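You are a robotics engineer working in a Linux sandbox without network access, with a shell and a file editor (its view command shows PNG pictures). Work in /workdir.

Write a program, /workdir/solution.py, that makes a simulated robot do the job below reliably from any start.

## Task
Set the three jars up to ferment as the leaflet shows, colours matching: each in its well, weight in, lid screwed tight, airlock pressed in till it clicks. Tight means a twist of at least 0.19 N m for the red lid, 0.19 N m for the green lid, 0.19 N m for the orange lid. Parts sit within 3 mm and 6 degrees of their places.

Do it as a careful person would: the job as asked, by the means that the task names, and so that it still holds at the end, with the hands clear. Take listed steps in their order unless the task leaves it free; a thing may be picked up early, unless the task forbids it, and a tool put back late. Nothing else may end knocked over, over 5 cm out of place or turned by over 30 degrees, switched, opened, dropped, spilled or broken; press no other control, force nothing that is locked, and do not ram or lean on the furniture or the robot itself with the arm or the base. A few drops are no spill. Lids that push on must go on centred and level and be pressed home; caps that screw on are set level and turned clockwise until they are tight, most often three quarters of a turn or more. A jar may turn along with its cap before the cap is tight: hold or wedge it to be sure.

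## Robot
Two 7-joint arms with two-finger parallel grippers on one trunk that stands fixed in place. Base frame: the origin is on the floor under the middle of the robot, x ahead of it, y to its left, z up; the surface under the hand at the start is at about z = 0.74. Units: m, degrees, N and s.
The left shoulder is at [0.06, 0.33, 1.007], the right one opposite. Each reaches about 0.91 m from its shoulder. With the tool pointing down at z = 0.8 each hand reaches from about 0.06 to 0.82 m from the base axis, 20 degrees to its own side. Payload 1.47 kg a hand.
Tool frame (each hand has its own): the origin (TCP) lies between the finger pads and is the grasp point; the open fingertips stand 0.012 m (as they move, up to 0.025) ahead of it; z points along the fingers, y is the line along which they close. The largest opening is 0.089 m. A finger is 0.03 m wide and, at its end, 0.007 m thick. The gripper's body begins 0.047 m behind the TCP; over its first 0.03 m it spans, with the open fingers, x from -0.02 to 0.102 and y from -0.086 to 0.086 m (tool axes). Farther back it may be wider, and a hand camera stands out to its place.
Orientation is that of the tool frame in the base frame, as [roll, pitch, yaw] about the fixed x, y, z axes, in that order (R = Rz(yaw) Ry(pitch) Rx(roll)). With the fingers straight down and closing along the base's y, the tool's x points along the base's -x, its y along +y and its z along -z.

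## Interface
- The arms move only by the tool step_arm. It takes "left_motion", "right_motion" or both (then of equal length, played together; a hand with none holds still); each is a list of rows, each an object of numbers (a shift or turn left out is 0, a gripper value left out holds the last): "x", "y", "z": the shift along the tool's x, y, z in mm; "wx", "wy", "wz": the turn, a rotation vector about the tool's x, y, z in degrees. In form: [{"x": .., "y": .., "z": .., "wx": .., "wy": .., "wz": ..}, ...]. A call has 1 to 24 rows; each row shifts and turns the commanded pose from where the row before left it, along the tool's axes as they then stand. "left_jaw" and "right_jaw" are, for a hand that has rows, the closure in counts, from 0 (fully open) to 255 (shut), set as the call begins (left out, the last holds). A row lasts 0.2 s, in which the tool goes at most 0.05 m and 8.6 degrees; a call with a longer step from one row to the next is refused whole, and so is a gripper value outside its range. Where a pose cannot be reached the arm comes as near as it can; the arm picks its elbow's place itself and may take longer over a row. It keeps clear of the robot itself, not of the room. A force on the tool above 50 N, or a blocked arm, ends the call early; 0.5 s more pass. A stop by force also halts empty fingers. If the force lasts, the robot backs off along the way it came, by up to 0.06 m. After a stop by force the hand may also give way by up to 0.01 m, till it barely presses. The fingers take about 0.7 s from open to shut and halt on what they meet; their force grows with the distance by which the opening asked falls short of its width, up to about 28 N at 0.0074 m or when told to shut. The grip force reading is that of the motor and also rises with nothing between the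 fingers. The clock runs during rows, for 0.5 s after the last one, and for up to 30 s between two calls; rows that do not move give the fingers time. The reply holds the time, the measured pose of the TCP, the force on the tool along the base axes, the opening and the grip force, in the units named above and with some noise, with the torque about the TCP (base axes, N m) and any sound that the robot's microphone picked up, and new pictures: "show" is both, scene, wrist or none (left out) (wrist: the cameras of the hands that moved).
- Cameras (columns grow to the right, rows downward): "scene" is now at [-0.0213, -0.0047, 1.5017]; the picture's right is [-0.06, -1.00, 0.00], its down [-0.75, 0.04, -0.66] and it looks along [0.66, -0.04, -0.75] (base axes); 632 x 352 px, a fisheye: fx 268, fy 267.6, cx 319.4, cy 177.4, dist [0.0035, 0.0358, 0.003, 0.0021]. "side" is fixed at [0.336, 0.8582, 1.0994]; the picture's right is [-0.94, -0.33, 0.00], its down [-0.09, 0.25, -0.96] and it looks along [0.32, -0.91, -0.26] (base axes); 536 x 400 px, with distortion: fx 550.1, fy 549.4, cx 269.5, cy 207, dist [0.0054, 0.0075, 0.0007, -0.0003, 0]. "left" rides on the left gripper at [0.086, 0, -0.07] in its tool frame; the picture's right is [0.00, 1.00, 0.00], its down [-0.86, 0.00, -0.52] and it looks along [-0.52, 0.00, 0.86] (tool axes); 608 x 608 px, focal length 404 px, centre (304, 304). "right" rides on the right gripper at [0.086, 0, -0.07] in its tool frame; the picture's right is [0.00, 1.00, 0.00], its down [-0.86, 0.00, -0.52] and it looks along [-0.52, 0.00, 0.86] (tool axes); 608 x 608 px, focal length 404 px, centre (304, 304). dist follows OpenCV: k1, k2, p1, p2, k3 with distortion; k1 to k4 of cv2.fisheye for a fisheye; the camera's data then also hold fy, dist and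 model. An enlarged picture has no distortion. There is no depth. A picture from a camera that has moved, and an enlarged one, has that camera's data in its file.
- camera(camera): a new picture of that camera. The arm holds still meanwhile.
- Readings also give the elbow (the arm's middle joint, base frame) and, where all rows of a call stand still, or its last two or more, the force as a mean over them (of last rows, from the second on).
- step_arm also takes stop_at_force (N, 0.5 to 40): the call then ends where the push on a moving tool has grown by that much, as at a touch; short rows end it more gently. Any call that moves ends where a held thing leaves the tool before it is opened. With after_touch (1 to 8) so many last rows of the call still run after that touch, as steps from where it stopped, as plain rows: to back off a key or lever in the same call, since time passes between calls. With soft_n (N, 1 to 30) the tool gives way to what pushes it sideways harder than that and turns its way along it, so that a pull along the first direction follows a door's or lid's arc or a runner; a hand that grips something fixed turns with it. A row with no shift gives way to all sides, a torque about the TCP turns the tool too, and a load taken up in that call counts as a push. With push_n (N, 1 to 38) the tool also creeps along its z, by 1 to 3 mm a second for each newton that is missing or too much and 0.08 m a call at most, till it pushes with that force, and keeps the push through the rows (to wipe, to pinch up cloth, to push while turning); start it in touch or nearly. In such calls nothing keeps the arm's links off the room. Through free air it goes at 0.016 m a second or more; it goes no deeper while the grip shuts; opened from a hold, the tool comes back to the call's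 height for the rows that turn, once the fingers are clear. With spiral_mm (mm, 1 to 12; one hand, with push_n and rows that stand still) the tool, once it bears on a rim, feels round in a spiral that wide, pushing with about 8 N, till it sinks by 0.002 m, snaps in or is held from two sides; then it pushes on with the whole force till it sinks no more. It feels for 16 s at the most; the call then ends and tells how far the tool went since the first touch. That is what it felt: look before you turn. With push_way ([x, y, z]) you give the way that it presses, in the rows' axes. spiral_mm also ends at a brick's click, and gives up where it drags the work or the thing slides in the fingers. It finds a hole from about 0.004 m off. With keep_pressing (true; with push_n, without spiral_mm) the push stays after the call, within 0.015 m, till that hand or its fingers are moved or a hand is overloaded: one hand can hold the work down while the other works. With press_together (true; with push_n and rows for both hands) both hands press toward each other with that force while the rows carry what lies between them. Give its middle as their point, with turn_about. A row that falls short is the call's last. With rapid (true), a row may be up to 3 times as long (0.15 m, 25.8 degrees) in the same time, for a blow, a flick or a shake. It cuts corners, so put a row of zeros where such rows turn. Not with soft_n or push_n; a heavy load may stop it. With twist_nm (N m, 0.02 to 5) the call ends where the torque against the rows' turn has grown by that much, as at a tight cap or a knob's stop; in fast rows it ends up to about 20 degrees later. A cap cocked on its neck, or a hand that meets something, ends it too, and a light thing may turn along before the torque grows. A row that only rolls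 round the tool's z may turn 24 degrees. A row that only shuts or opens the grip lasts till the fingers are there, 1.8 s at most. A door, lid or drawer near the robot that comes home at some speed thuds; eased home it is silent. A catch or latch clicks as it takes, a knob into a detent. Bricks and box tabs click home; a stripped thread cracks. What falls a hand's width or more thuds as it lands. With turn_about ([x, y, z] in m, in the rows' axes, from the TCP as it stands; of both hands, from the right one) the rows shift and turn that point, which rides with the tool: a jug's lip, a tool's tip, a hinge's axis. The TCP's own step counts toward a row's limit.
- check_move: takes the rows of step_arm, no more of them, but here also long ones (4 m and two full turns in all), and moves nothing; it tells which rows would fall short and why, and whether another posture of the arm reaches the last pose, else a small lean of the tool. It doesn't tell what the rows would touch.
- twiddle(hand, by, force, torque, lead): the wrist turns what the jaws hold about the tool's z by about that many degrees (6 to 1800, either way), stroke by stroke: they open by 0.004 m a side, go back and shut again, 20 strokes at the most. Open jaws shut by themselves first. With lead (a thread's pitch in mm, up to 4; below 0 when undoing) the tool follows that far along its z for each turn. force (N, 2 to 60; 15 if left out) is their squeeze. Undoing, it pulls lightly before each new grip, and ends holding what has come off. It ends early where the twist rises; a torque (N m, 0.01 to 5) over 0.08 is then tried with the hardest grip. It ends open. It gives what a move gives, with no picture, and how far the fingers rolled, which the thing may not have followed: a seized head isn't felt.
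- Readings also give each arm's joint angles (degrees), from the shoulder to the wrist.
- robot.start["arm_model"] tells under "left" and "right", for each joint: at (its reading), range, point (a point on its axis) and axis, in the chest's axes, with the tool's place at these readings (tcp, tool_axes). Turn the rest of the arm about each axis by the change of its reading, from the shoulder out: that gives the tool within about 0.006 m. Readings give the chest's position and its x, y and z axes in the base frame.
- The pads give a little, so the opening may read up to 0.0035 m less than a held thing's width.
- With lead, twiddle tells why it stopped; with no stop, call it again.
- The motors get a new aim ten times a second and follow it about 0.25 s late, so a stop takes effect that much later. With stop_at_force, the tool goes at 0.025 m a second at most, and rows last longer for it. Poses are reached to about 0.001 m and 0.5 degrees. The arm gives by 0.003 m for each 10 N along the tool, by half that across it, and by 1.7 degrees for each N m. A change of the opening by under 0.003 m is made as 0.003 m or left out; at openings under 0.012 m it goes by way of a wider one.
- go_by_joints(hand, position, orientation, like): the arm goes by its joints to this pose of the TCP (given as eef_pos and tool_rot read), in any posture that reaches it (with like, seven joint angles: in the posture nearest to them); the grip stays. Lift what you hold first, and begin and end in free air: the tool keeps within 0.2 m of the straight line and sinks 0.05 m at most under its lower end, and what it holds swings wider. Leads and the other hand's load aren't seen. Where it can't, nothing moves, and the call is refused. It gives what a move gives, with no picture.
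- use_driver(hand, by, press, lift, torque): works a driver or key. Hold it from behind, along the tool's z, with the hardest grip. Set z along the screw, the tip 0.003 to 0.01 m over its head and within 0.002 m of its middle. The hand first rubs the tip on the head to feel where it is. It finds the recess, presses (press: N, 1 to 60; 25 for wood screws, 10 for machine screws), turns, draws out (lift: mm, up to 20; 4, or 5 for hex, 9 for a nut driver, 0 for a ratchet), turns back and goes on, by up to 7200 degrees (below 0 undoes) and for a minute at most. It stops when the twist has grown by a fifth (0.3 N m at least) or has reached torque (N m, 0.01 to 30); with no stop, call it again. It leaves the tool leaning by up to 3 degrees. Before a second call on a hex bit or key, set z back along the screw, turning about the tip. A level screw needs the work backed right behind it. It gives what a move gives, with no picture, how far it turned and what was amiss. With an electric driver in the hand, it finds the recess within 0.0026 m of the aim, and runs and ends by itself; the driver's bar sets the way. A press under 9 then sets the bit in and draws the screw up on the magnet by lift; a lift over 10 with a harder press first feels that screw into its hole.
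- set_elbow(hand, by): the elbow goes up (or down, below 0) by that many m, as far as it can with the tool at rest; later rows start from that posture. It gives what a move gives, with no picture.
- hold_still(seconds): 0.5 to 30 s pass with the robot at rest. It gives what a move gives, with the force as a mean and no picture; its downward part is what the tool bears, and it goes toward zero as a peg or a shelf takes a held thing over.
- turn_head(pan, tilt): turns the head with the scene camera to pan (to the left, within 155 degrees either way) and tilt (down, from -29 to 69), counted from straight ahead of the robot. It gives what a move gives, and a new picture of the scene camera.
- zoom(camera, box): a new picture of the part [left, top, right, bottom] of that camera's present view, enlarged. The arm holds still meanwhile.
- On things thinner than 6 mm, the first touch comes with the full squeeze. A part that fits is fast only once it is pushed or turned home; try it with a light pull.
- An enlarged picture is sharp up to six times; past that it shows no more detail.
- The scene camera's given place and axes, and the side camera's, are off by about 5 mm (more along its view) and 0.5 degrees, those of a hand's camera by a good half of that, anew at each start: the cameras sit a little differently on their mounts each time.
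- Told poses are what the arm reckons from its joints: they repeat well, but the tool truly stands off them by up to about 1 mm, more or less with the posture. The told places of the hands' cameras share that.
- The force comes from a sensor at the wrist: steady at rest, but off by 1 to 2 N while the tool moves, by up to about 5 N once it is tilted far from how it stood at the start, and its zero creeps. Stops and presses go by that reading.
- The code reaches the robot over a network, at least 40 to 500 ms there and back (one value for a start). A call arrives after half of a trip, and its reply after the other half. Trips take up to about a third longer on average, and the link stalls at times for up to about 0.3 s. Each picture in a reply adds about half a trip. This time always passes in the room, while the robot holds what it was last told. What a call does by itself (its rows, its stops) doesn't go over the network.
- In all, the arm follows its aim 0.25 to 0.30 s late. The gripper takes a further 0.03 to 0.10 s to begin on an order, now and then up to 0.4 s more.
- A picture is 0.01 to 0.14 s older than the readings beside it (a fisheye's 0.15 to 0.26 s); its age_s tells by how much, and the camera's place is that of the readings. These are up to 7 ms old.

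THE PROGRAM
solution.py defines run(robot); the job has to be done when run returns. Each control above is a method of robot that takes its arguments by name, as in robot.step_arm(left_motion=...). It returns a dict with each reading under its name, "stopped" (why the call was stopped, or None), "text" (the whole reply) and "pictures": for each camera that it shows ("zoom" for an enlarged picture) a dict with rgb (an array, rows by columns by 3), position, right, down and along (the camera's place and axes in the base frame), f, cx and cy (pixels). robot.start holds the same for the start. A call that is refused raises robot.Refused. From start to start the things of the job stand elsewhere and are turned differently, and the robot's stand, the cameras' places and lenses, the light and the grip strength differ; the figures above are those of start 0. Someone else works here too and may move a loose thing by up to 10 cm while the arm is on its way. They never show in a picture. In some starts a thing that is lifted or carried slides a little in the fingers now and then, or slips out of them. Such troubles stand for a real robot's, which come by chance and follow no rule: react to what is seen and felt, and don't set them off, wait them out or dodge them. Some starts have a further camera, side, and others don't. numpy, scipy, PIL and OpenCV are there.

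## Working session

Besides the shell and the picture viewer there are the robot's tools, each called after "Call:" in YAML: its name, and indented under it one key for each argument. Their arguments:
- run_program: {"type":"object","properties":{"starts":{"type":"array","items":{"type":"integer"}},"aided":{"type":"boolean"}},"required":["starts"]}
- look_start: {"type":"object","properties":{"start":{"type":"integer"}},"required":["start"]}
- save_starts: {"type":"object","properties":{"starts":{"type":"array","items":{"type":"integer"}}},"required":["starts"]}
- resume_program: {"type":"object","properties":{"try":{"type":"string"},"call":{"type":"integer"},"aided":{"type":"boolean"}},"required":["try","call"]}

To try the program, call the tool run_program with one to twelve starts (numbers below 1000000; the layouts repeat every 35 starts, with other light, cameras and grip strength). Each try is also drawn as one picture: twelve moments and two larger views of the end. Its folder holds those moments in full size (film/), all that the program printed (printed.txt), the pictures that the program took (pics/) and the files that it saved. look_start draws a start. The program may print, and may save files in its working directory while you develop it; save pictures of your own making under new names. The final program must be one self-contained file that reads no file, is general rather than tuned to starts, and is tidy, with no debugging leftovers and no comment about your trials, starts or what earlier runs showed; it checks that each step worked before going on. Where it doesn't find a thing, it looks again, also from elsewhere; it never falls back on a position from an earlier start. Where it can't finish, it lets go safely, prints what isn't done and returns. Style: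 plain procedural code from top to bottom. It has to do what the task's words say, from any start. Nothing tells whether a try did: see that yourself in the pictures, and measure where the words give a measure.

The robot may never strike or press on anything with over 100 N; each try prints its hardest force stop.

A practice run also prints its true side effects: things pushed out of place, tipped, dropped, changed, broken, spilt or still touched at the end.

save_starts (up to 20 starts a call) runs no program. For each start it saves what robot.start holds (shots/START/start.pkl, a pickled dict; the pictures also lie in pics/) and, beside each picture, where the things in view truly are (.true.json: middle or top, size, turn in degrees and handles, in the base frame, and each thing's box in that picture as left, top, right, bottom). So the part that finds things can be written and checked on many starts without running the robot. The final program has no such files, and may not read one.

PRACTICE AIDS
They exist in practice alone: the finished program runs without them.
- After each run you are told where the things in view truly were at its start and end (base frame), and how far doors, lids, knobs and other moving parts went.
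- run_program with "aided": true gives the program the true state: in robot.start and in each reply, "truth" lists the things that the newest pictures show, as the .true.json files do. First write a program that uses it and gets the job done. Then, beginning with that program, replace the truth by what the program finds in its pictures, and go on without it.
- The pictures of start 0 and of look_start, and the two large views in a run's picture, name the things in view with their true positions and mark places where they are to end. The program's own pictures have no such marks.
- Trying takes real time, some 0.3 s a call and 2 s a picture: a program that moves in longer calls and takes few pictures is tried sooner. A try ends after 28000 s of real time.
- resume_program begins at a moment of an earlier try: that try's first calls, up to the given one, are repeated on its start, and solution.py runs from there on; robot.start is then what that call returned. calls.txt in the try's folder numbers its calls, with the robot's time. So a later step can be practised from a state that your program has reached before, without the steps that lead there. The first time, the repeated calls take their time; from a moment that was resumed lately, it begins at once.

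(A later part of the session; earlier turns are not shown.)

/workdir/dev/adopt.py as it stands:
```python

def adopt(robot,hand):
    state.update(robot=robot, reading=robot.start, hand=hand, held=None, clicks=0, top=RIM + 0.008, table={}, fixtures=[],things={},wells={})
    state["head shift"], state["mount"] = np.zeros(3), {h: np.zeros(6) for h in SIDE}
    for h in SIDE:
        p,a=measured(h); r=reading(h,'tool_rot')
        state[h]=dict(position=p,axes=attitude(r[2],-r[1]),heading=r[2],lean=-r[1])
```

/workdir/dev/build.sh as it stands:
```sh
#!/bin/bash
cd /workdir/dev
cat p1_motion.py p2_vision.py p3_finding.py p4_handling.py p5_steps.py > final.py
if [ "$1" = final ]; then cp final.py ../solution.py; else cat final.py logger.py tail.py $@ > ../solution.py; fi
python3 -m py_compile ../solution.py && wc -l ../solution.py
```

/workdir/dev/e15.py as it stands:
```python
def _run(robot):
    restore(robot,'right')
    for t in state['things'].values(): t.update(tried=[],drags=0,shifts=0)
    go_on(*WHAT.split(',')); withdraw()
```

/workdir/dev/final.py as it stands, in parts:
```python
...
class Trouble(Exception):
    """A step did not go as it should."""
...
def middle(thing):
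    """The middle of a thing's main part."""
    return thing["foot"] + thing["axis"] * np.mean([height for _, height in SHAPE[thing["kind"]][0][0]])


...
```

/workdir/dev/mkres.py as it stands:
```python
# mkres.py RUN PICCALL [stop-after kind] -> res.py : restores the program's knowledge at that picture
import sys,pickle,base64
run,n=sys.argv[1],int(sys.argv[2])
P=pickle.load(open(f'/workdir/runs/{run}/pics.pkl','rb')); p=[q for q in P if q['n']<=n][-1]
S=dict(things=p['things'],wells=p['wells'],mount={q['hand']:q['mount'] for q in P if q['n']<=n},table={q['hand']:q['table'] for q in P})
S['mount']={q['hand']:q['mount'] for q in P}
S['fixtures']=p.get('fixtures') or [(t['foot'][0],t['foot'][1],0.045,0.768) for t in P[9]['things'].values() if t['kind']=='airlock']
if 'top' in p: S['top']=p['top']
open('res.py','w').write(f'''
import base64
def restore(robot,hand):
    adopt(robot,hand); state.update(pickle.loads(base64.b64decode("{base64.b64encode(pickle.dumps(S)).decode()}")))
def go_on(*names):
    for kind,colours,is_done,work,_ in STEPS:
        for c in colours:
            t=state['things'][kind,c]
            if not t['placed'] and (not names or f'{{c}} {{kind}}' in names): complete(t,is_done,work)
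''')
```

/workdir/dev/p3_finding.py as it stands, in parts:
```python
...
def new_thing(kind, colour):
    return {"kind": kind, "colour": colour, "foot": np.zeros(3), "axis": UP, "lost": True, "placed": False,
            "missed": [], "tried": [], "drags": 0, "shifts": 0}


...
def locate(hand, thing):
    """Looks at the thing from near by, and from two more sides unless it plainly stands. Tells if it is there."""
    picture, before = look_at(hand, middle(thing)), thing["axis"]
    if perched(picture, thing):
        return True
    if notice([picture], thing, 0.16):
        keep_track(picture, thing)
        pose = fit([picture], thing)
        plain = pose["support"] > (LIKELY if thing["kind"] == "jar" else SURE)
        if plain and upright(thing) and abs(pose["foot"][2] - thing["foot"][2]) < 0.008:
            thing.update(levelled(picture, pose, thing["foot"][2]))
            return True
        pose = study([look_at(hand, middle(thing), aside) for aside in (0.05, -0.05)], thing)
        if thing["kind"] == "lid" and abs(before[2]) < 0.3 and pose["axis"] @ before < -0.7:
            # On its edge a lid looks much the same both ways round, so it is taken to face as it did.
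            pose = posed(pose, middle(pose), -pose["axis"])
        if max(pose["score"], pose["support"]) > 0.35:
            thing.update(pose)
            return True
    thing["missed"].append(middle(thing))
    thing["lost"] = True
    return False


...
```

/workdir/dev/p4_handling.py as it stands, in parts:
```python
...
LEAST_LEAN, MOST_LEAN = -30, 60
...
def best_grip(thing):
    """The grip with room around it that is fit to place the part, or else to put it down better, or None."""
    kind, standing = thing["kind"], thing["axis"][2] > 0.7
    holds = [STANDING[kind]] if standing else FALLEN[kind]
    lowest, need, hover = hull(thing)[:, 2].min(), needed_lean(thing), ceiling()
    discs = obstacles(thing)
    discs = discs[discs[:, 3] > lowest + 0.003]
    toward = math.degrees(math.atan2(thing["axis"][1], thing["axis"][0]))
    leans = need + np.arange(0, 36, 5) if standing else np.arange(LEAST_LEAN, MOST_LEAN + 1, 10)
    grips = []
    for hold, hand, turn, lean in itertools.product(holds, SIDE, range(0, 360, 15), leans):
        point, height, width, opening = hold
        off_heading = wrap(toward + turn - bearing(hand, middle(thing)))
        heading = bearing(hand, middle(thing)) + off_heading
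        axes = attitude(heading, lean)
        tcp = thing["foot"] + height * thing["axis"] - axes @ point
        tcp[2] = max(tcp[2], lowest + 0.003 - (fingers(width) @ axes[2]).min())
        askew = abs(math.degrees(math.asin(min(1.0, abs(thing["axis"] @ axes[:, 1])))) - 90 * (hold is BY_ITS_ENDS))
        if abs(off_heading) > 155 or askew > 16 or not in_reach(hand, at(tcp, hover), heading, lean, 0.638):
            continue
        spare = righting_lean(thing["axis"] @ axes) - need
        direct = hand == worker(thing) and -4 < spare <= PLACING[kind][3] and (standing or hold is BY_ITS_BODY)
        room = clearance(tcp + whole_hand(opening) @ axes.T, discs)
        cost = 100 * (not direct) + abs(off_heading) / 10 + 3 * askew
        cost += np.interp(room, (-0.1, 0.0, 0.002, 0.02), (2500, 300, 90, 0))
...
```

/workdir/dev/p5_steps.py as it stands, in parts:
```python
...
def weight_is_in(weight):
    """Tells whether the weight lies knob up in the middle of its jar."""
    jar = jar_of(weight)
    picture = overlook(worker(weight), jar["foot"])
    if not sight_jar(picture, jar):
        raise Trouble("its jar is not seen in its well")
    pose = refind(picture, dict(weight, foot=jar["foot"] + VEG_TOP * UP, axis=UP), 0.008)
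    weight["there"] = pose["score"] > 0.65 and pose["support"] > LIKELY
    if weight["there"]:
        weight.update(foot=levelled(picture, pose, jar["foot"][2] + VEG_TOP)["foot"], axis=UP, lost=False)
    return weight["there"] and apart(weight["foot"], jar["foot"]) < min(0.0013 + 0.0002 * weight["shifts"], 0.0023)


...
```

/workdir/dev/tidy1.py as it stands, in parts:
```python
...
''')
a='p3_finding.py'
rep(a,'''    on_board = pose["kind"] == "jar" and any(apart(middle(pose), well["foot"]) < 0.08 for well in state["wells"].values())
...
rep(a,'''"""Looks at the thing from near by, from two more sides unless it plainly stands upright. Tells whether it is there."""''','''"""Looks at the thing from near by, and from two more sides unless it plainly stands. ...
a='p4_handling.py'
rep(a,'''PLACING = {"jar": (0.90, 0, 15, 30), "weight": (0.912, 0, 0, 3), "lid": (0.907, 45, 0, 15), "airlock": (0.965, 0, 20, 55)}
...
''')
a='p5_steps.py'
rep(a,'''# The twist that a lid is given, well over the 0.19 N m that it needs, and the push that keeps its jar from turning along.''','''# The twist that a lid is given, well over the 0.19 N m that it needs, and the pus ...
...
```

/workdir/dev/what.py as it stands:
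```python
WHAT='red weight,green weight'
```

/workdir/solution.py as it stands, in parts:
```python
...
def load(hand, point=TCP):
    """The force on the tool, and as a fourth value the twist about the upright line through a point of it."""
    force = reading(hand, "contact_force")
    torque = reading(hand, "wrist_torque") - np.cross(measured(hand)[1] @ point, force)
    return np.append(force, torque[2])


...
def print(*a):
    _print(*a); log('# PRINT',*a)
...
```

```bash
cd /workdir/dev; sed -n 30,50p t38.py; python3 t38.py 041 042 044 2>&1 | cut -c1-200 | tail -30; cat t37.py | head -40; python3 t37.py 041 042 044 | tail -30
```

```text
print(len(R),'looks',np.bincount([len(r[2]) for r in R]))
for c in JN:
    S=[r for r in R if r[1]==c]
    E=np.array([r[2][-1][0] for r in S]); T=np.array([r[2][-1][1] for r in S]); F=np.array([r[2][0][0] for r in S])
    print(c,'first est',F.mean(0),F.std(0),'last est',E.mean(0),E.std(0),'true',T.mean(0),T.std(0),'err',(E-T).mean(0),(E-T).std(0))
    for key in ('lid_is_tightFalse','lid_is_tightTrue','airlock_is_homeTrue'):
        M=np.array([r[3][key] for r in S if key in r[3]]); print('   ',key,len(M),M.mean(0),np.sqrt((M**2).mean()).round(2),np.sort(np.hypot(*M.T))[-5:])
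print('last est',np.sort([np.hypot(*r[2][-1][0]) for r in R]))
for r in R:
    if len(r[2])>1: print(r[0],r[1],[e for e,_ in r[2]])
041_start181 orange [array([ 1.14, -1.66]), array([-0.69, -1.12])]
041_start183 green [array([-1.99, -0.15]), array([-0.15, -0.01])]
041_start184 green [array([ 0.52, -1.39]), array([ 0.72, -0.63])]
041_start185 red [array([-1.19, -1.57]), array([ 0.1 , -0.01])]
041_start185 green [array([-1.92,  0.84]), array([0.12, 0.9 ])]
041_start186 red [array([1.26, 2.46]), array([0.07, 0.53])]
042_start187 red [array([-0.07, -1.28]), array([-0.84, -0.29])]
042_start188 green [array([1.04, 2.91]), array([0.22, 1.95]), array([-0.08,  1.39])]
042_start189 red [array([ 0.51, -1.39]), array([ 0.88, -3.56]), array([-0.75, -1.  ])]
042_start190 orange [array([1.11, 1.71]), array([-1.67,  0.66]), array([ 0.58, -0.12])]
042_start191 red [array([1.17, 0.65]), array([0.33, 0.77])]
042_start192 green [array([-1.06,  0.94]), array([-0.64, -1.89]), array([0.25, 1.38])]
042_start193 red [array([ 1.1 , -1.33]), array([-1.59, -3.26]), array([-0.02, -1.69])]
042_start194 red [array([ 0.39, -1.33]), array([-2.55, -2.5 ]), array([-0.62, -0.5 ])]
042_start194 green [array([1.56, 2.06]), array([-0.32,  0.22])]
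042_start211 red [array([ 1.59, -0.45]), array([0.41, 1.35])]
042_start211 orange [array([1.19, 1.22]), array([1.62, 0.81]), array([1.2 , 0.22])]
042_start212 red [array([-1.16,  1.06]), array([ 0.89, -0.59])]
042_start212 green [array([-1.07,  1.22]), array([ 1.25, -1.17]), array([-1.34, -1.14]), array([0.02, 0.06])]
042_start212 orange [array([ 1.33, -0.77]), array([0.82, 0.1 ])]
042_start213 orange [array([0.99, 2.72]), array([-0.22,  0.75])]
044_start215 green [array([0.91, 1.15]), array([-2.28,  1.08]), array([0.11, 0.03])]
044_start216 orange [array([ 2.07, -0.1 ]), array([-0.14, -0.54])]
044_start218 orange [array([0.24, 1.29]), array([0.84, 0.34])]
044_start219 green [array([-1.33,  2.04]), array([-0.52,  0.69])]
044_start221 green [array([1.6 , 0.41]), array([0.66, 1.78]), array([ 1.34, -0.22])]
044_start222 green [array([ 1.28, -0.33]), array([-0.17,  0.41])]
044_start223 orange [array([0.09, 2.38]), array([ 0.89, -1.3 ]), array([-0.01,  0.02])]
044_start225 green [array([-0.45, -2.39]), array([-0.35, -0.38])]
044_start225 orange [array([ 0.34, -1.36]), array([-0.07,  1.23])]
import sys,pickle,glob,re,numpy as np,os
JN={'red':'beet jar','green':'bean jar','orange':'carrot jar'}
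rows=[]
for d in sorted(glob.glob('/workdir/runs/0*_start*')):
    if not os.path.exists(d+'/pics.pkl') or os.path.basename(d)[:3] not in sys.argv[1:]: continue
    P={p['n']:p for p in pickle.load(open(d+'/pics.pkl','rb'))}
    def off(n,c):
        T=P[n]['truth']; j=[t for t in T if t['name']==JN[c]]
        if not j: return None
        j=j[0]; w=[w for w in T if 'weight' in w['name'] and np.hypot(*(np.array(w['centre'])-j['centre'])[:2])<0.012]
        return w and ((np.array(w[0]['centre'])-j['centre'])[:2]*1e3,j['yaw'],w[0]['yaw'])
    n=None; first={}; calls=[]
    for l in open(d+'/log.txt'):
        if l.startswith('  PIC'): n=int(l.split()[1])
        m=re.match(r'(\d+) \S+ r (\S+) (\S+) (\S+) \| .* F (\S+) (\S+) (\S+) T \S+ \S+ \S+ g (\S+)',l)
        if m: calls.append([float(v) for v in m.groups()])
        m=re.match(r'# LOOK lid_is_tight (\w+) (\w+)',l)
        if m and m[1]=='False': first[m[2]]=n; calls=[]
        if m and m[1]=='True':
            c=m[2]; a,b=off(first[c],c),off(n,c)
            if not a or not b: continue
            t=np.radians(b[1]-a[1]); dr=b[0]-np.array([[np.cos(t),-np.sin(t)],[np.sin(t),np.cos(t)]])@a[0]
            C=np.array(calls); k=[i for i in range(len(C)-1) if abs(C[i,7]-0.06)<0.002 and C[i+1,7]>0.07 and C[i,3]>0.85]
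            F=C[k,4:7]-C[np.array(k)+1,4:7]; mv=(C[np.array(k)+1,1:4]-C[k,1:4])*1e3
            rows.append((np.hypot(*dr),os.path.basename(d),c,b[1]-a[1],(b[2]-b[1])-(a[2]-a[1]),F[:,2].round(1).tolist(),np.hypot(F[:,0],F[:,1]).max(),np.hypot(*a[0]),np.hypot(*b[0])))
rows.sort(reverse=True)
for r in rows[:12]+rows[-8:]: print('%.1f'%r[0],*r[1:6],'lat %.1f'%r[6],'%.1f->%.1f'%r[7:])
D=np.array([r[0] for r in rows]); print(len(D),'rms/axis',np.sqrt((D**2).mean()/2))
for name,v in (('minFz',[min(r[5]) for r in rows]),('last',[r[5][-1] for r in rows]),('lat',[r[6] for r in rows]),('n',[len(r[5]) for r in rows]),('dyaw',[abs(r[3]) for r in rows])): print(name,np.corrcoef(D,v)[0,1].round(2),np.percentile(v,[10,50,90]).round(1))
print('before',np.sqrt(np.mean([r[7]**2 for r in rows])/2),'after',np.sqrt(np.mean([r[8]**2 for r in rows])/2))
2.2 044_start225 orange 1.0 -1.0 [0.9, 6.5, 7.1, 5.4, 6.4, 4.6, 5.0] lat 2.4 2.0->2.2
2.1 042_start187 red -4.0 0.0 [0.6, 6.5, 5.9, 5.2, 6.0, 3.3, 1.5] lat 3.6 1.4->2.2
2.0 042_start212 green -6.0 -1.0 [0.2, 6.3, 4.6, 6.4, 7.0, 4.2, 6.5] lat 4.1 1.0->1.0
2.0 041_start183 orange -13.0 -1.0 [0.4, 8.5, 5.8, 6.8, 5.4, 3.2, 4.7] lat 3.1 1.0->1.0
1.9 044_start223 red -7.0 0.0 [0.6, 6.8, 5.1, 6.4, 6.3, 4.6, 4.4] lat 2.6 1.0->2.2
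1.6 044_start225 green -15.0 0.0 [0.5, 5.7, 5.8, 6.0, 6.5, 3.6, 4.6] lat 3.0 1.0->1.0
1.5 042_start189 green -6.0 0.0 [0.4, 6.1, 6.6, 7.7, 4.9, 4.1, 2.7] lat 3.2 1.0->1.0
1.5 041_start177 green 2.0 0.0 [0.1, 7.1, 6.4, 6.6, 6.9, 3.3, 4.6] lat 3.0 2.0->1.4
1.5 041_start181 red -4.0 0.0 [0.5, 5.7, 5.5, 7.4, 5.6, 5.6, 3.4] lat 4.4 1.0->1.0
1.5 042_start191 orange -3.0 -1.0 [0.1, 6.8, 7.1, 4.6, 7.0, 5.7, 7.6] lat 4.0 1.0->1.0
1.5 041_start179 red -3.0 0.0 [0.6, 5.9, 5.5, 4.6, 5.2, 3.3, 2.3] lat 4.5 1.0->1.0
1.5 044_start223 green -3.0 0.0 [0.1, 6.3, 5.6, 4.7, 5.9, 3.9, 4.1] lat 3.3 1.0->1.0
0.0 044_start214 orange 1.0 0.0 [0.6, 7.2, 7.3, 7.5, 4.1, 5.0, 5.6] lat 4.2 1.0->1.0
0.0 042_start213 green 1.0 1.0 [1.0, 6.3, 8.3, 9.2, 5.3, 4.6, 3.0] lat 4.1 1.0->1.0
0.0 041_start182 green -1.0 0.0 [0.4, 6.3, 6.2, 5.2, 6.5, 3.8, 4.9] lat 4.8 1.0->1.0
0.0 044_start222 orange -1.0 0.0 [0.1, 6.1, 5.4, 7.5, 6.9, 5.4, 5.4] lat 4.1 0.0->0.0
0.0 044_start222 green -6.0 0.0 [0.4, 6.3, 8.9, 4.8, 6.8, 4.8, 5.4] lat 3.8 0.0->0.0
0.0 044_start218 orange 0.0 0.0 [0.2, 6.6, 6.9, 7.5, 3.6, 7.0, 4.8] lat 5.4 1.0->1.0
0.0 044_start217 green -9.0 0.0 [0.3, 6.9, 5.5, 6.8, 6.8, 3.9, 5.1] lat 4.3 0.0->0.0
0.0 041_start183 green -12.0 0.0 [0.5, 5.6, 5.9, 6.5, 6.4, 3.5, 3.9] lat 2.3 0.0->0.0
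105 rms/axis 0.7572093230812699
minFz 0.07 [0.1 0.3 0.7]
last -0.03 [2.8 4.6 5.7]
lat -0.08 [2.7 3.6 4.6]
n 0.05 [7. 7. 7.]
dyaw -0.02 [ 1.  4. 11.]
before 0.7590721152765879 after 0.8164965809277251
```

```bash
cd /workdir/dev; python3 t38.py 041 042 044 2>&1 | cut -c1-220 | head -14; grep -n "LOOK airlock_is_home False orange" ../runs/044_start225/log.txt; n=$(grep -n "LOOK airlock_is_home False orange" ../runs/044_start225/log.txt | head -1 | cut -d: -f1); sed -n "$((n+8)),$((n+45))p" ../runs/044_start225/log.txt | cut -c1-150
```

```text
105 looks [ 0 71 21 12  1]
red first est [ 0.06 -0.08] [0.77 0.9 ] last est [-0.07 -0.14] [0.6  0.57] true [-0.03 -0.14] [0.81 0.76] err [-0.04  0.  ] [0.39 0.4 ]
    lid_is_tightFalse 35 [-0.03 -0.14] 0.79 [1.41 1.41 1.41 2.   2.24]
    lid_is_tightTrue 35 [-0.23 -0.2 ] 0.95 [2.24 2.24 2.24 2.24 2.24]
    airlock_is_homeTrue 35 [-0.29 -0.31] 0.89 [2.   2.24 2.24 2.24 2.24]
green first est [0.16 0.37] [0.91 0.98] last est [0.18 0.25] [0.54 0.59] true [0.2  0.31] [0.52 0.62] err [-0.02 -0.06] [0.38 0.46]
    lid_is_tightFalse 35 [0.29 0.29] 0.72 [1.41 1.41 1.41 2.   2.  ]
    lid_is_tightTrue 35 [0.2  0.09] 0.72 [1.41 1.41 1.41 1.41 1.41]
    airlock_is_homeTrue 35 [0.29 0.09] 0.75 [1.41 1.41 1.41 2.   2.  ]
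orange first est [0.52 0.31] [0.53 0.96] last est [0.36 0.14] [0.5  0.55] true [0.4 0.2] [0.6  0.67] err [-0.04 -0.06] [0.37 0.39]
    lid_is_tightFalse 35 [0.54 0.29] 0.75 [1.41 1.41 1.41 2.   2.24]
    lid_is_tightTrue 35 [0.11 0.14] 0.77 [1.41 1.41 2.   2.24 2.24]
    airlock_is_homeTrue 35 [0.2  0.11] 0.9 [1.41 1.41 2.   2.83 3.16]
last est [0.03 0.07 0.08 0.1  0.11 0.12 0.13 0.14 0.15 0.21 0.24 0.26 0.28 0.28
658:# LOOK airlock_is_home False orange
508 911.8 r 0.752 -0.3333 0.8746 | 180.0 -19.9 -0.3 F 0.0 -0.2 0.0 T 0.05 0.0 0.04 g 0.0547 q 0 35 0 90 0 34 0
509 914.5 r 0.752 -0.3333 0.8245 | -180.0 -19.8 0.2 F 0.1 -0.2 0.4 T 0.05 0.03 0.03 g 0.0547 q 0 39 0 91 0 29 0
510 916.1 r 0.7522 -0.3334 0.8248 | -180.0 -19.8 0.2 F 0.3 -0.3 0.1 T 0.06 0.05 0.05 g 0.032 q 0 39 0 91 0 29 0
# picked orange airlock [ 0.7524 -0.3328  0.752 ] tilt 0.0 sc 0.74 sup 0.92 err [ 1.4  0.2 -0.5] true tilt 0 z 0.752
511 919.3 r 0.7524 -0.3335 0.8626 | -180.0 -19.8 0.2 F 0.1 -0.4 -0.1 T 0.07 0.02 0.04 g 0.032 q 0 36 0 90 0 33 0
  PIC 512 right
# inspect [-24.2  -0.3  68.2] lean 19.8 best 0.58 err [ 0.7 -0.2  0.8] true tilt 0 z 0.79
513 923.1 r 0.7741 -0.21 0.8621 | 179.9 -20.0 15.2 F 0.5 -0.5 -0.2 T 0.08 0.07 0.05 g 0.032 q 5 43 5 79 -2 37 -5
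514 925.2 r 0.7741 -0.2106 0.949 | 179.9 -20.0 15.2 F 0.4 -0.5 0.1 T 0.08 0.06 0.05 g 0.032 q 5 38 5 73 -2 49 -5
515 927.8 r 0.7202 -0.1507 0.9519 | 179.9 -20.0 15.2 F 0.3 -0.5 -0.4 T 0.09 0.02 0.04 g 0.032 q 10 28 5 87 -4 43 2
  PIC 516 right
# inspect [-24.2  -0.   68.1] lean 19.8 best 0.58 err [1.6 0.4 0.1] true tilt 0 z 0.879
517 929.5 r 0.7202 -0.1508 0.9518 | 179.9 -20.0 15.2 F 0.2 -0.5 -0.4 T 0.09 0.01 0.04 g 0.032 q 10 28 5 87 -4 43 2
518 932.0 r 0.7213 -0.1505 0.9337 | 179.9 -20.0 15.2 F 0.3 -0.5 -0.1 T 0.07 0.04 0.05 g 0.032 q 10 29 5 88 -4 41 2 stopped in row 9 (right hand): the 
519 933.1 r 0.7214 -0.1507 0.9307 | 179.8 -20.0 15.2 F 0.2 -0.5 0.0 T 0.02 -0.02 0.04 g 0.032 q 10 30 5 88 -4 41 2
520 934.1 r 0.7216 -0.1507 0.9301 | 179.9 -20.0 15.2 F 0.3 -0.5 0.1 T 0.05 0.03 0.05 g 0.032 q 10 30 5 88 -4 41 2
521 935.3 r 0.7214 -0.1509 0.9277 | 179.9 -19.8 15.1 F 1.1 -0.6 -0.1 T 0.09 -0.07 0.05 g 0.032 q 10 30 5 88 -4 41 2
522 936.4 r 0.7214 -0.151 0.9257 | 179.9 -19.7 15.1 F 0.9 -0.5 0.3 T 0.07 -0.04 0.04 g 0.032 q 10 30 5 88 -4 41 2
523 937.4 r 0.7217 -0.1508 0.9242 | 179.9 -19.7 15.1 F 0.6 -0.7 0.3 T 0.1 -0.01 0.06 g 0.032 q 10 30 5 88 -4 40 2
524 938.5 r 0.7219 -0.1506 0.9221 | 179.9 -19.7 15.1 F 0.5 -0.5 0.5 T 0.08 0.03 0.05 g 0.032 q 10 30 5 88 -4 40 2
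525 939.6 r 0.7221 -0.1505 0.922 | 179.9 -19.7 15.1 F 0.1 -0.6 2.9 T 0.05 0.07 0.05 g 0.032 q 10 31 5 88 -4 40 2
526 940.4 r 0.7227 -0.1504 0.9222 | 179.8 -19.6 15.2 F -0.5 -1.2 0.9 T 0.03 0.1 0.05 g 0.032 q 10 31 5 88 -4 40 2
# press 11.0 clicks 2 [-0.1 -0.1  3.3] 8 z 0.9220
527 hold_still
528 942.7 r 0.723 -0.1506 0.9221 | 179.9 -19.6 15.1 F -1.0 -1.1 2.9 T 0.03 0.14 0.06 g 0.032 q 10 31 5 88 -4 40 2
529 943.8 r 0.7231 -0.1505 0.9221 | 179.9 -19.7 15.1 F -1.6 -1.2 4.9 T 0.02 0.18 0.05 g 0.032 q 10 31 5 88 -4 40 2
530 944.8 r 0.7228 -0.1506 0.922 | 179.9 -19.8 15.1 F -1.1 -1.1 6.7 T -0.02 0.14 0.05 g 0.032 q 10 31 5 88 -4 40 2
531 945.9 r 0.7228 -0.1506 0.922 | 179.8 -19.9 15.1 F -1.7 -1.4 8.8 T -0.02 0.16 0.04 g 0.032 q 10 31 5 88 -4 40 2
532 947.0 r 0.7229 -0.1505 0.9219 | 179.8 -20.0 15.1 F -2.5 -1.7 10.9 T -0.02 0.19 0.05 g 0.032 q 10 31 5 89 -4 40 2
533 948.0 r 0.723 -0.1505 0.9219 | 179.8 -20.2 15.1 F -2.0 -1.9 12.9 T -0.02 0.13 0.05 g 0.032 q 10 31 5 89 -4 39 2
534 949.1 r 0.723 -0.1504 0.9219 | 179.8 -20.3 15.1 F -2.1 -1.9 13.8 T -0.02 0.17 0.05 g 0.032 q 10 30 5 89 -4 39 2
535 950.2 r 0.723 -0.1505 0.9218 | 179.9 -20.6 15.1 F -1.4 -1.0 15.4 T 0.01 0.11 0.05 g 0.032 q 10 30 5 89 -4 39 2
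536 951.3 r 0.723 -0.1505 0.9218 | 179.9 -20.7 15.1 F -2.0 -1.4 17.5 T 0.03 0.17 0.06 g 0.032 q 10 30 5 89 -4 39 2
537 952.5 r 0.723 -0.1505 0.9217 | 179.9 -20.9 15.1 F -1.2 -1.2 19.2 T 0.02 0.13 0.06 g 0.032 q 10 30 5 90 -4 38 2
538 953.5 r 0.7229 -0.1503 0.9207 | 179.8 -21.0 15.2 F -1.8 -1.5 20.3 T 0.0 0.12 0.06 g 0.032 q 10 30 5 90 -4 38 2 heard: snap
539 956.2 r 0.7236 -0.1498 0.921 | 179.7 -19.8 15.2 F 0.2 -1.8 0.3 T -0.01 -0.18 0.06 g 0.032 q 11 31 5 88 -4 40 2
# press 22.0 clicks 3 [-1.3 -0.6 19.7] 12 z 0.9207
540 957.6 r 0.7229 -0.1489 0.9207 | -179.8 -20.0 15.0 F -0.1 -0.4 0.3 T 0.07 0.01 0.04 g 0.0547 q 10 31 5 88 -4 40 2
```

```bash
cd /workdir/dev; cat ed.py | head -20; python3 - <<'E'
import re
def rep(f,a,b):
    s=open(f).read(); assert s.count(a)==1,(f,a,s.count(a)); open(f,'w').write(s.replace(a,b))
rep('p3_finding.py','"drags": 0, "shifts": 0}','"fumbles": 0, "drags": 0, "shifts": 0}')
rep('p4_handling.py','''    leans = need + np.arange(0, 36, 5) if standing else np.arange(LEAST_LEAN, MOST_LEAN + 1, 10)
    grips = []
''','''    leans = need + np.arange(0, 36, 5) if standing else np.arange(LEAST_LEAN, MOST_LEAN + 1, 10)
    # A thing that the fingers have slid off is taken a little lower down.
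    deeper, grips = 0.0015 * min(thing["fumbles"], 2), []
''')
rep('p4_handling.py','tcp[2] = max(tcp[2], lowest + 0.003','tcp[2] = max(tcp[2] - deeper, lowest + 0.003')
rep('p4_handling.py','''        thing["missed"].append(middle(thing))
        raise Trouble("the fingers did not close on it")''','''        thing["missed"].append(middle(thing))
        thing["fumbles"] += 1
        raise Trouble("the fingers did not close on it")''')
rep('p5_steps.py','min(0.0013 + 0.0002','min(0.0011 + 0.0002')
rep('e15.py','drags=0','fumbles=0,drags=0')
E
grep -n "PIC" ../runs/044_start214/log.txt | sed -n 28,40p; sed -n 280,290p ../runs/044_start214/log.txt | cut -c1-140
```

```text
def rep(f,old,new,n=1):
    s=open('/workdir/dev/'+f).read()
    assert s.count(old)>=1,(f,old[:60])
    assert n!=1 or s.count(old)==1,(f,s.count(old),old[:60])
    open('/workdir/dev/'+f,'w').write(s.replace(old,new))
def repdef(f,name,new):
    import re
    s=open('/workdir/dev/'+f).read()
    i=s.index(f'def {name}('); m=re.search(r'\n\n\n(?=\S)',s[i:]); j=i+m.start() if m else len(s.rstrip('\n'))
    open('/workdir/dev/'+f,'w').write(s[:i]+new.strip('\n')+s[j:])
162:  PIC 110 left
167:  PIC 112 left
175:  PIC 115 left
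181:  PIC 120 left
186:  PIC 124 left
194:  PIC 131 left
200:  PIC 134 right
206:  PIC 137 left
214:  PIC 140 left
220:  PIC 145 left
229:  PIC 152 right
237:  PIC 155 right
243:  PIC 160 right
183 346.1 l 0.5436 0.1845 0.8318 | 179.8 0.2 -15.0 F 0.0 0.6 -0.1 T -0.1 -0.02 0.0 g 0.0136 q 9 17 7 118 -3 44 3
  PIC 184 left
# inspect [-0.3  0.  41.6] lean -0.2 best 0.78 err [ 0.1  0.5 -0.8] true tilt 0 z 0.791
185 348.0 l 0.5207 0.1604 0.8316 | -179.9 0.3 -20.2 F -0.1 0.3 0.1 T -0.06 -0.03 -0.02 g 0.0136 q 11 15 9 122 -3 43 2
186 351.0 l 0.5212 0.1597 0.7817 | -179.9 0.3 -20.1 F 0.0 0.5 0.7 T -0.08 -0.05 -0.01 g 0.0136 q 11 21 8 123 -5 36 4 stopped in row 11 (left
187 352.7 l 0.5201 0.1598 0.7818 | -179.9 0.3 -20.1 F -0.1 0.5 0.4 T -0.08 -0.02 -0.01 g 0.0352 q 11 21 8 123 -5 36 4
188 354.8 l 0.5203 0.1603 0.9063 | -179.9 0.3 -20.1 F -0.2 0.6 0.1 T -0.08 -0.05 -0.03 g 0.0352 q 10 8 10 117 -1 54 1
# put down orange weight [0.5207 0.1599 0.7401] tilt 0.1 sc 0.91 sup 1.00 err [ 0.7 -0.1  0.1] true tilt 0 z 0.74
189 357.9 l 0.4194 0.6002 1.0007 | -179.9 0.0 36.6 F -0.3 0.5 0.4 T -0.07 -0.06 -0.03 g 0.0352 q -17 -5 -18 116 -1 68 1
190 363.3 r 0.5189 0.1592 0.9045 | 179.8 -15.1 46.7 F -0.2 0.0 0.7 T -0.01 0.01 -0.01 g 0.0888 q 18 37 37 87 -29 48 17
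  PIC 191 right
```

```bash
cd /workdir/dev; python3 mkres.py 044_start214 191; echo "WHAT='orange weight'" > what.py; ./build.sh adopt.py res.py e15.py what.py
```

```text
1637 ../solution.py
```

Call:
resume_program:
  try: "044_start214"
  call: 190
  aided: true

```text
start 214: the program ran to its end; ended at 433 s after 37 calls; force stops 0; side effects: none; picture: runs/045_start214/film.png
truly, at the start (base frame, m): jar board middle [0.685, -0.05, 0.754], turned -90.0 degrees; beet jar middle [0.807, 0.297, 0.794], turned -118.0 degrees; glass weight middle [0.482, 0.294, 0.751], turned -129.0 degrees; bean jar middle [0.661, 0.299, 0.794], turned -125.0 degrees; glass weight middle [0.572, 0.256, 0.751], turned -92.0 degrees; carrot jar middle [0.708, 0.175, 0.794], turned -99.0 degrees; glass weight middle [0.543, 0.183, 0.751], turned -111.0 degrees; red lid middle [0.605, -0.448, 0.75], turned -66.0 degrees; red airlock middle [0.704, -0.353, 0.793], turned -97.0 degrees; green lid middle [0.569, -0.332, 0.75], turned -86.0 degrees; green airlock middle [0.695, -0.422, 0.793], turned -97.0 degrees; orange lid middle [0.565, -0.202, 0.75], turned -109.0 degrees; orange airlock middle [0.712, -0.283, 0.793], turned -97.0 degrees; airlock stand middle [0.704, -0.353, 0.754], turned -97.0 degrees
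truly, at the end (base frame, m): jar board middle [0.685, -0.05, 0.754], turned -90.0 degrees; beet jar middle [0.684, 0.055, 0.802], turned -142.0 degrees; glass weight middle [0.686, -0.051, 0.829], turned -179.0 degrees; bean jar middle [0.686, -0.051, 0.802], turned -156.0 degrees; glass weight middle [0.684, 0.055, 0.829], turned -101.0 degrees; carrot jar middle [0.685, -0.154, 0.802], turned -107.0 degrees; glass weight middle [0.685, -0.154, 0.829], turned -175.0 degrees; red lid middle [0.605, -0.448, 0.75], turned -66.0 degrees; red airlock middle [0.704, -0.353, 0.793], turned -97.0 degrees; green lid middle [0.569, -0.332, 0.75], turned -86.0 degrees; green airlock middle [0.695, -0.422, 0.793], turned -97.0 degrees; orange lid middle [0.565, -0.202, 0.75], turned -109.0 degrees; orange airlock middle [0.712, -0.283, 0.793], turned -97.0 degrees
The orange weight: the fingers did not close on it.
calls 37 t 432.4 real 79 cpu 5
```

```bash
cd /workdir/dev; ls ../shots | head -30 | tr '\n' ' '; python3 - <<'E'
import pickle
s=pickle.load(open('/workdir/shots/5/start.pkl','rb')); print(list(s)); print(s['text'][:300]); print('twist' in s['text'])
E
./build.sh final; awk 'length>120' ../solution.py | wc -l; grep -nE "truth|open\(|pickle|start [0-9]|trial|TODO|log\(" ../solution.py; python3 -m pyflakes ../solution.py 2>&1 | head; mkdir -p bak045; cp p?_*.py bak045/
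```

```text
0 1 10 105 106 107 108 109 11 110 111 112 113 114 115 116 117 118 119 12 120 121 122 123 124 13 14 15 16 17 ['stopped', 'text', 't', 'left_eef_pos', 'left_tool_rot', 'left_contact_force', 'left_wrist_torque', 'left_finger_gap', 'left_grip_force', 'left_joint angles', 'left_elbow', 'right_eef_pos', 'right_tool_rot', 'right_contact_force', 'right_wrist_torque', 'right_finger_gap', 'right_grip_force', 'right_joint angles', 'right_elbow', 'chest position', 'chest axes', 'head pan, tilt', 'pictures', 'arm_model']
t: 0.0
left_eef_pos: [0.426, 0.1813, 1.0746]
left_tool_rot: [-180.0, 0.0, -179.8]
left_contact_force: [0.0, 0.0, 0.0]
left_wrist_torque: [0.0, 0.0, 0.0]
left_finger_gap: 0.0888
left_grip_force: 0.1
left_joint angles: [38.8, -16.8, -14.1, 115.9, -4.1, 80.4, -153.9]
left_elbow: [0.04, 0.3628, 1.3022]

False
1527 ../solution.py
0
290:        blue = np.log((lit[:, 2] + 6) / (lit[:, 0] + 6))
292:    r, g, b = np.moveaxis(np.log((smooth + 6) / (state["table"][camera] + 6)), -1, 0)
python3.13: No module named pyflakes
```

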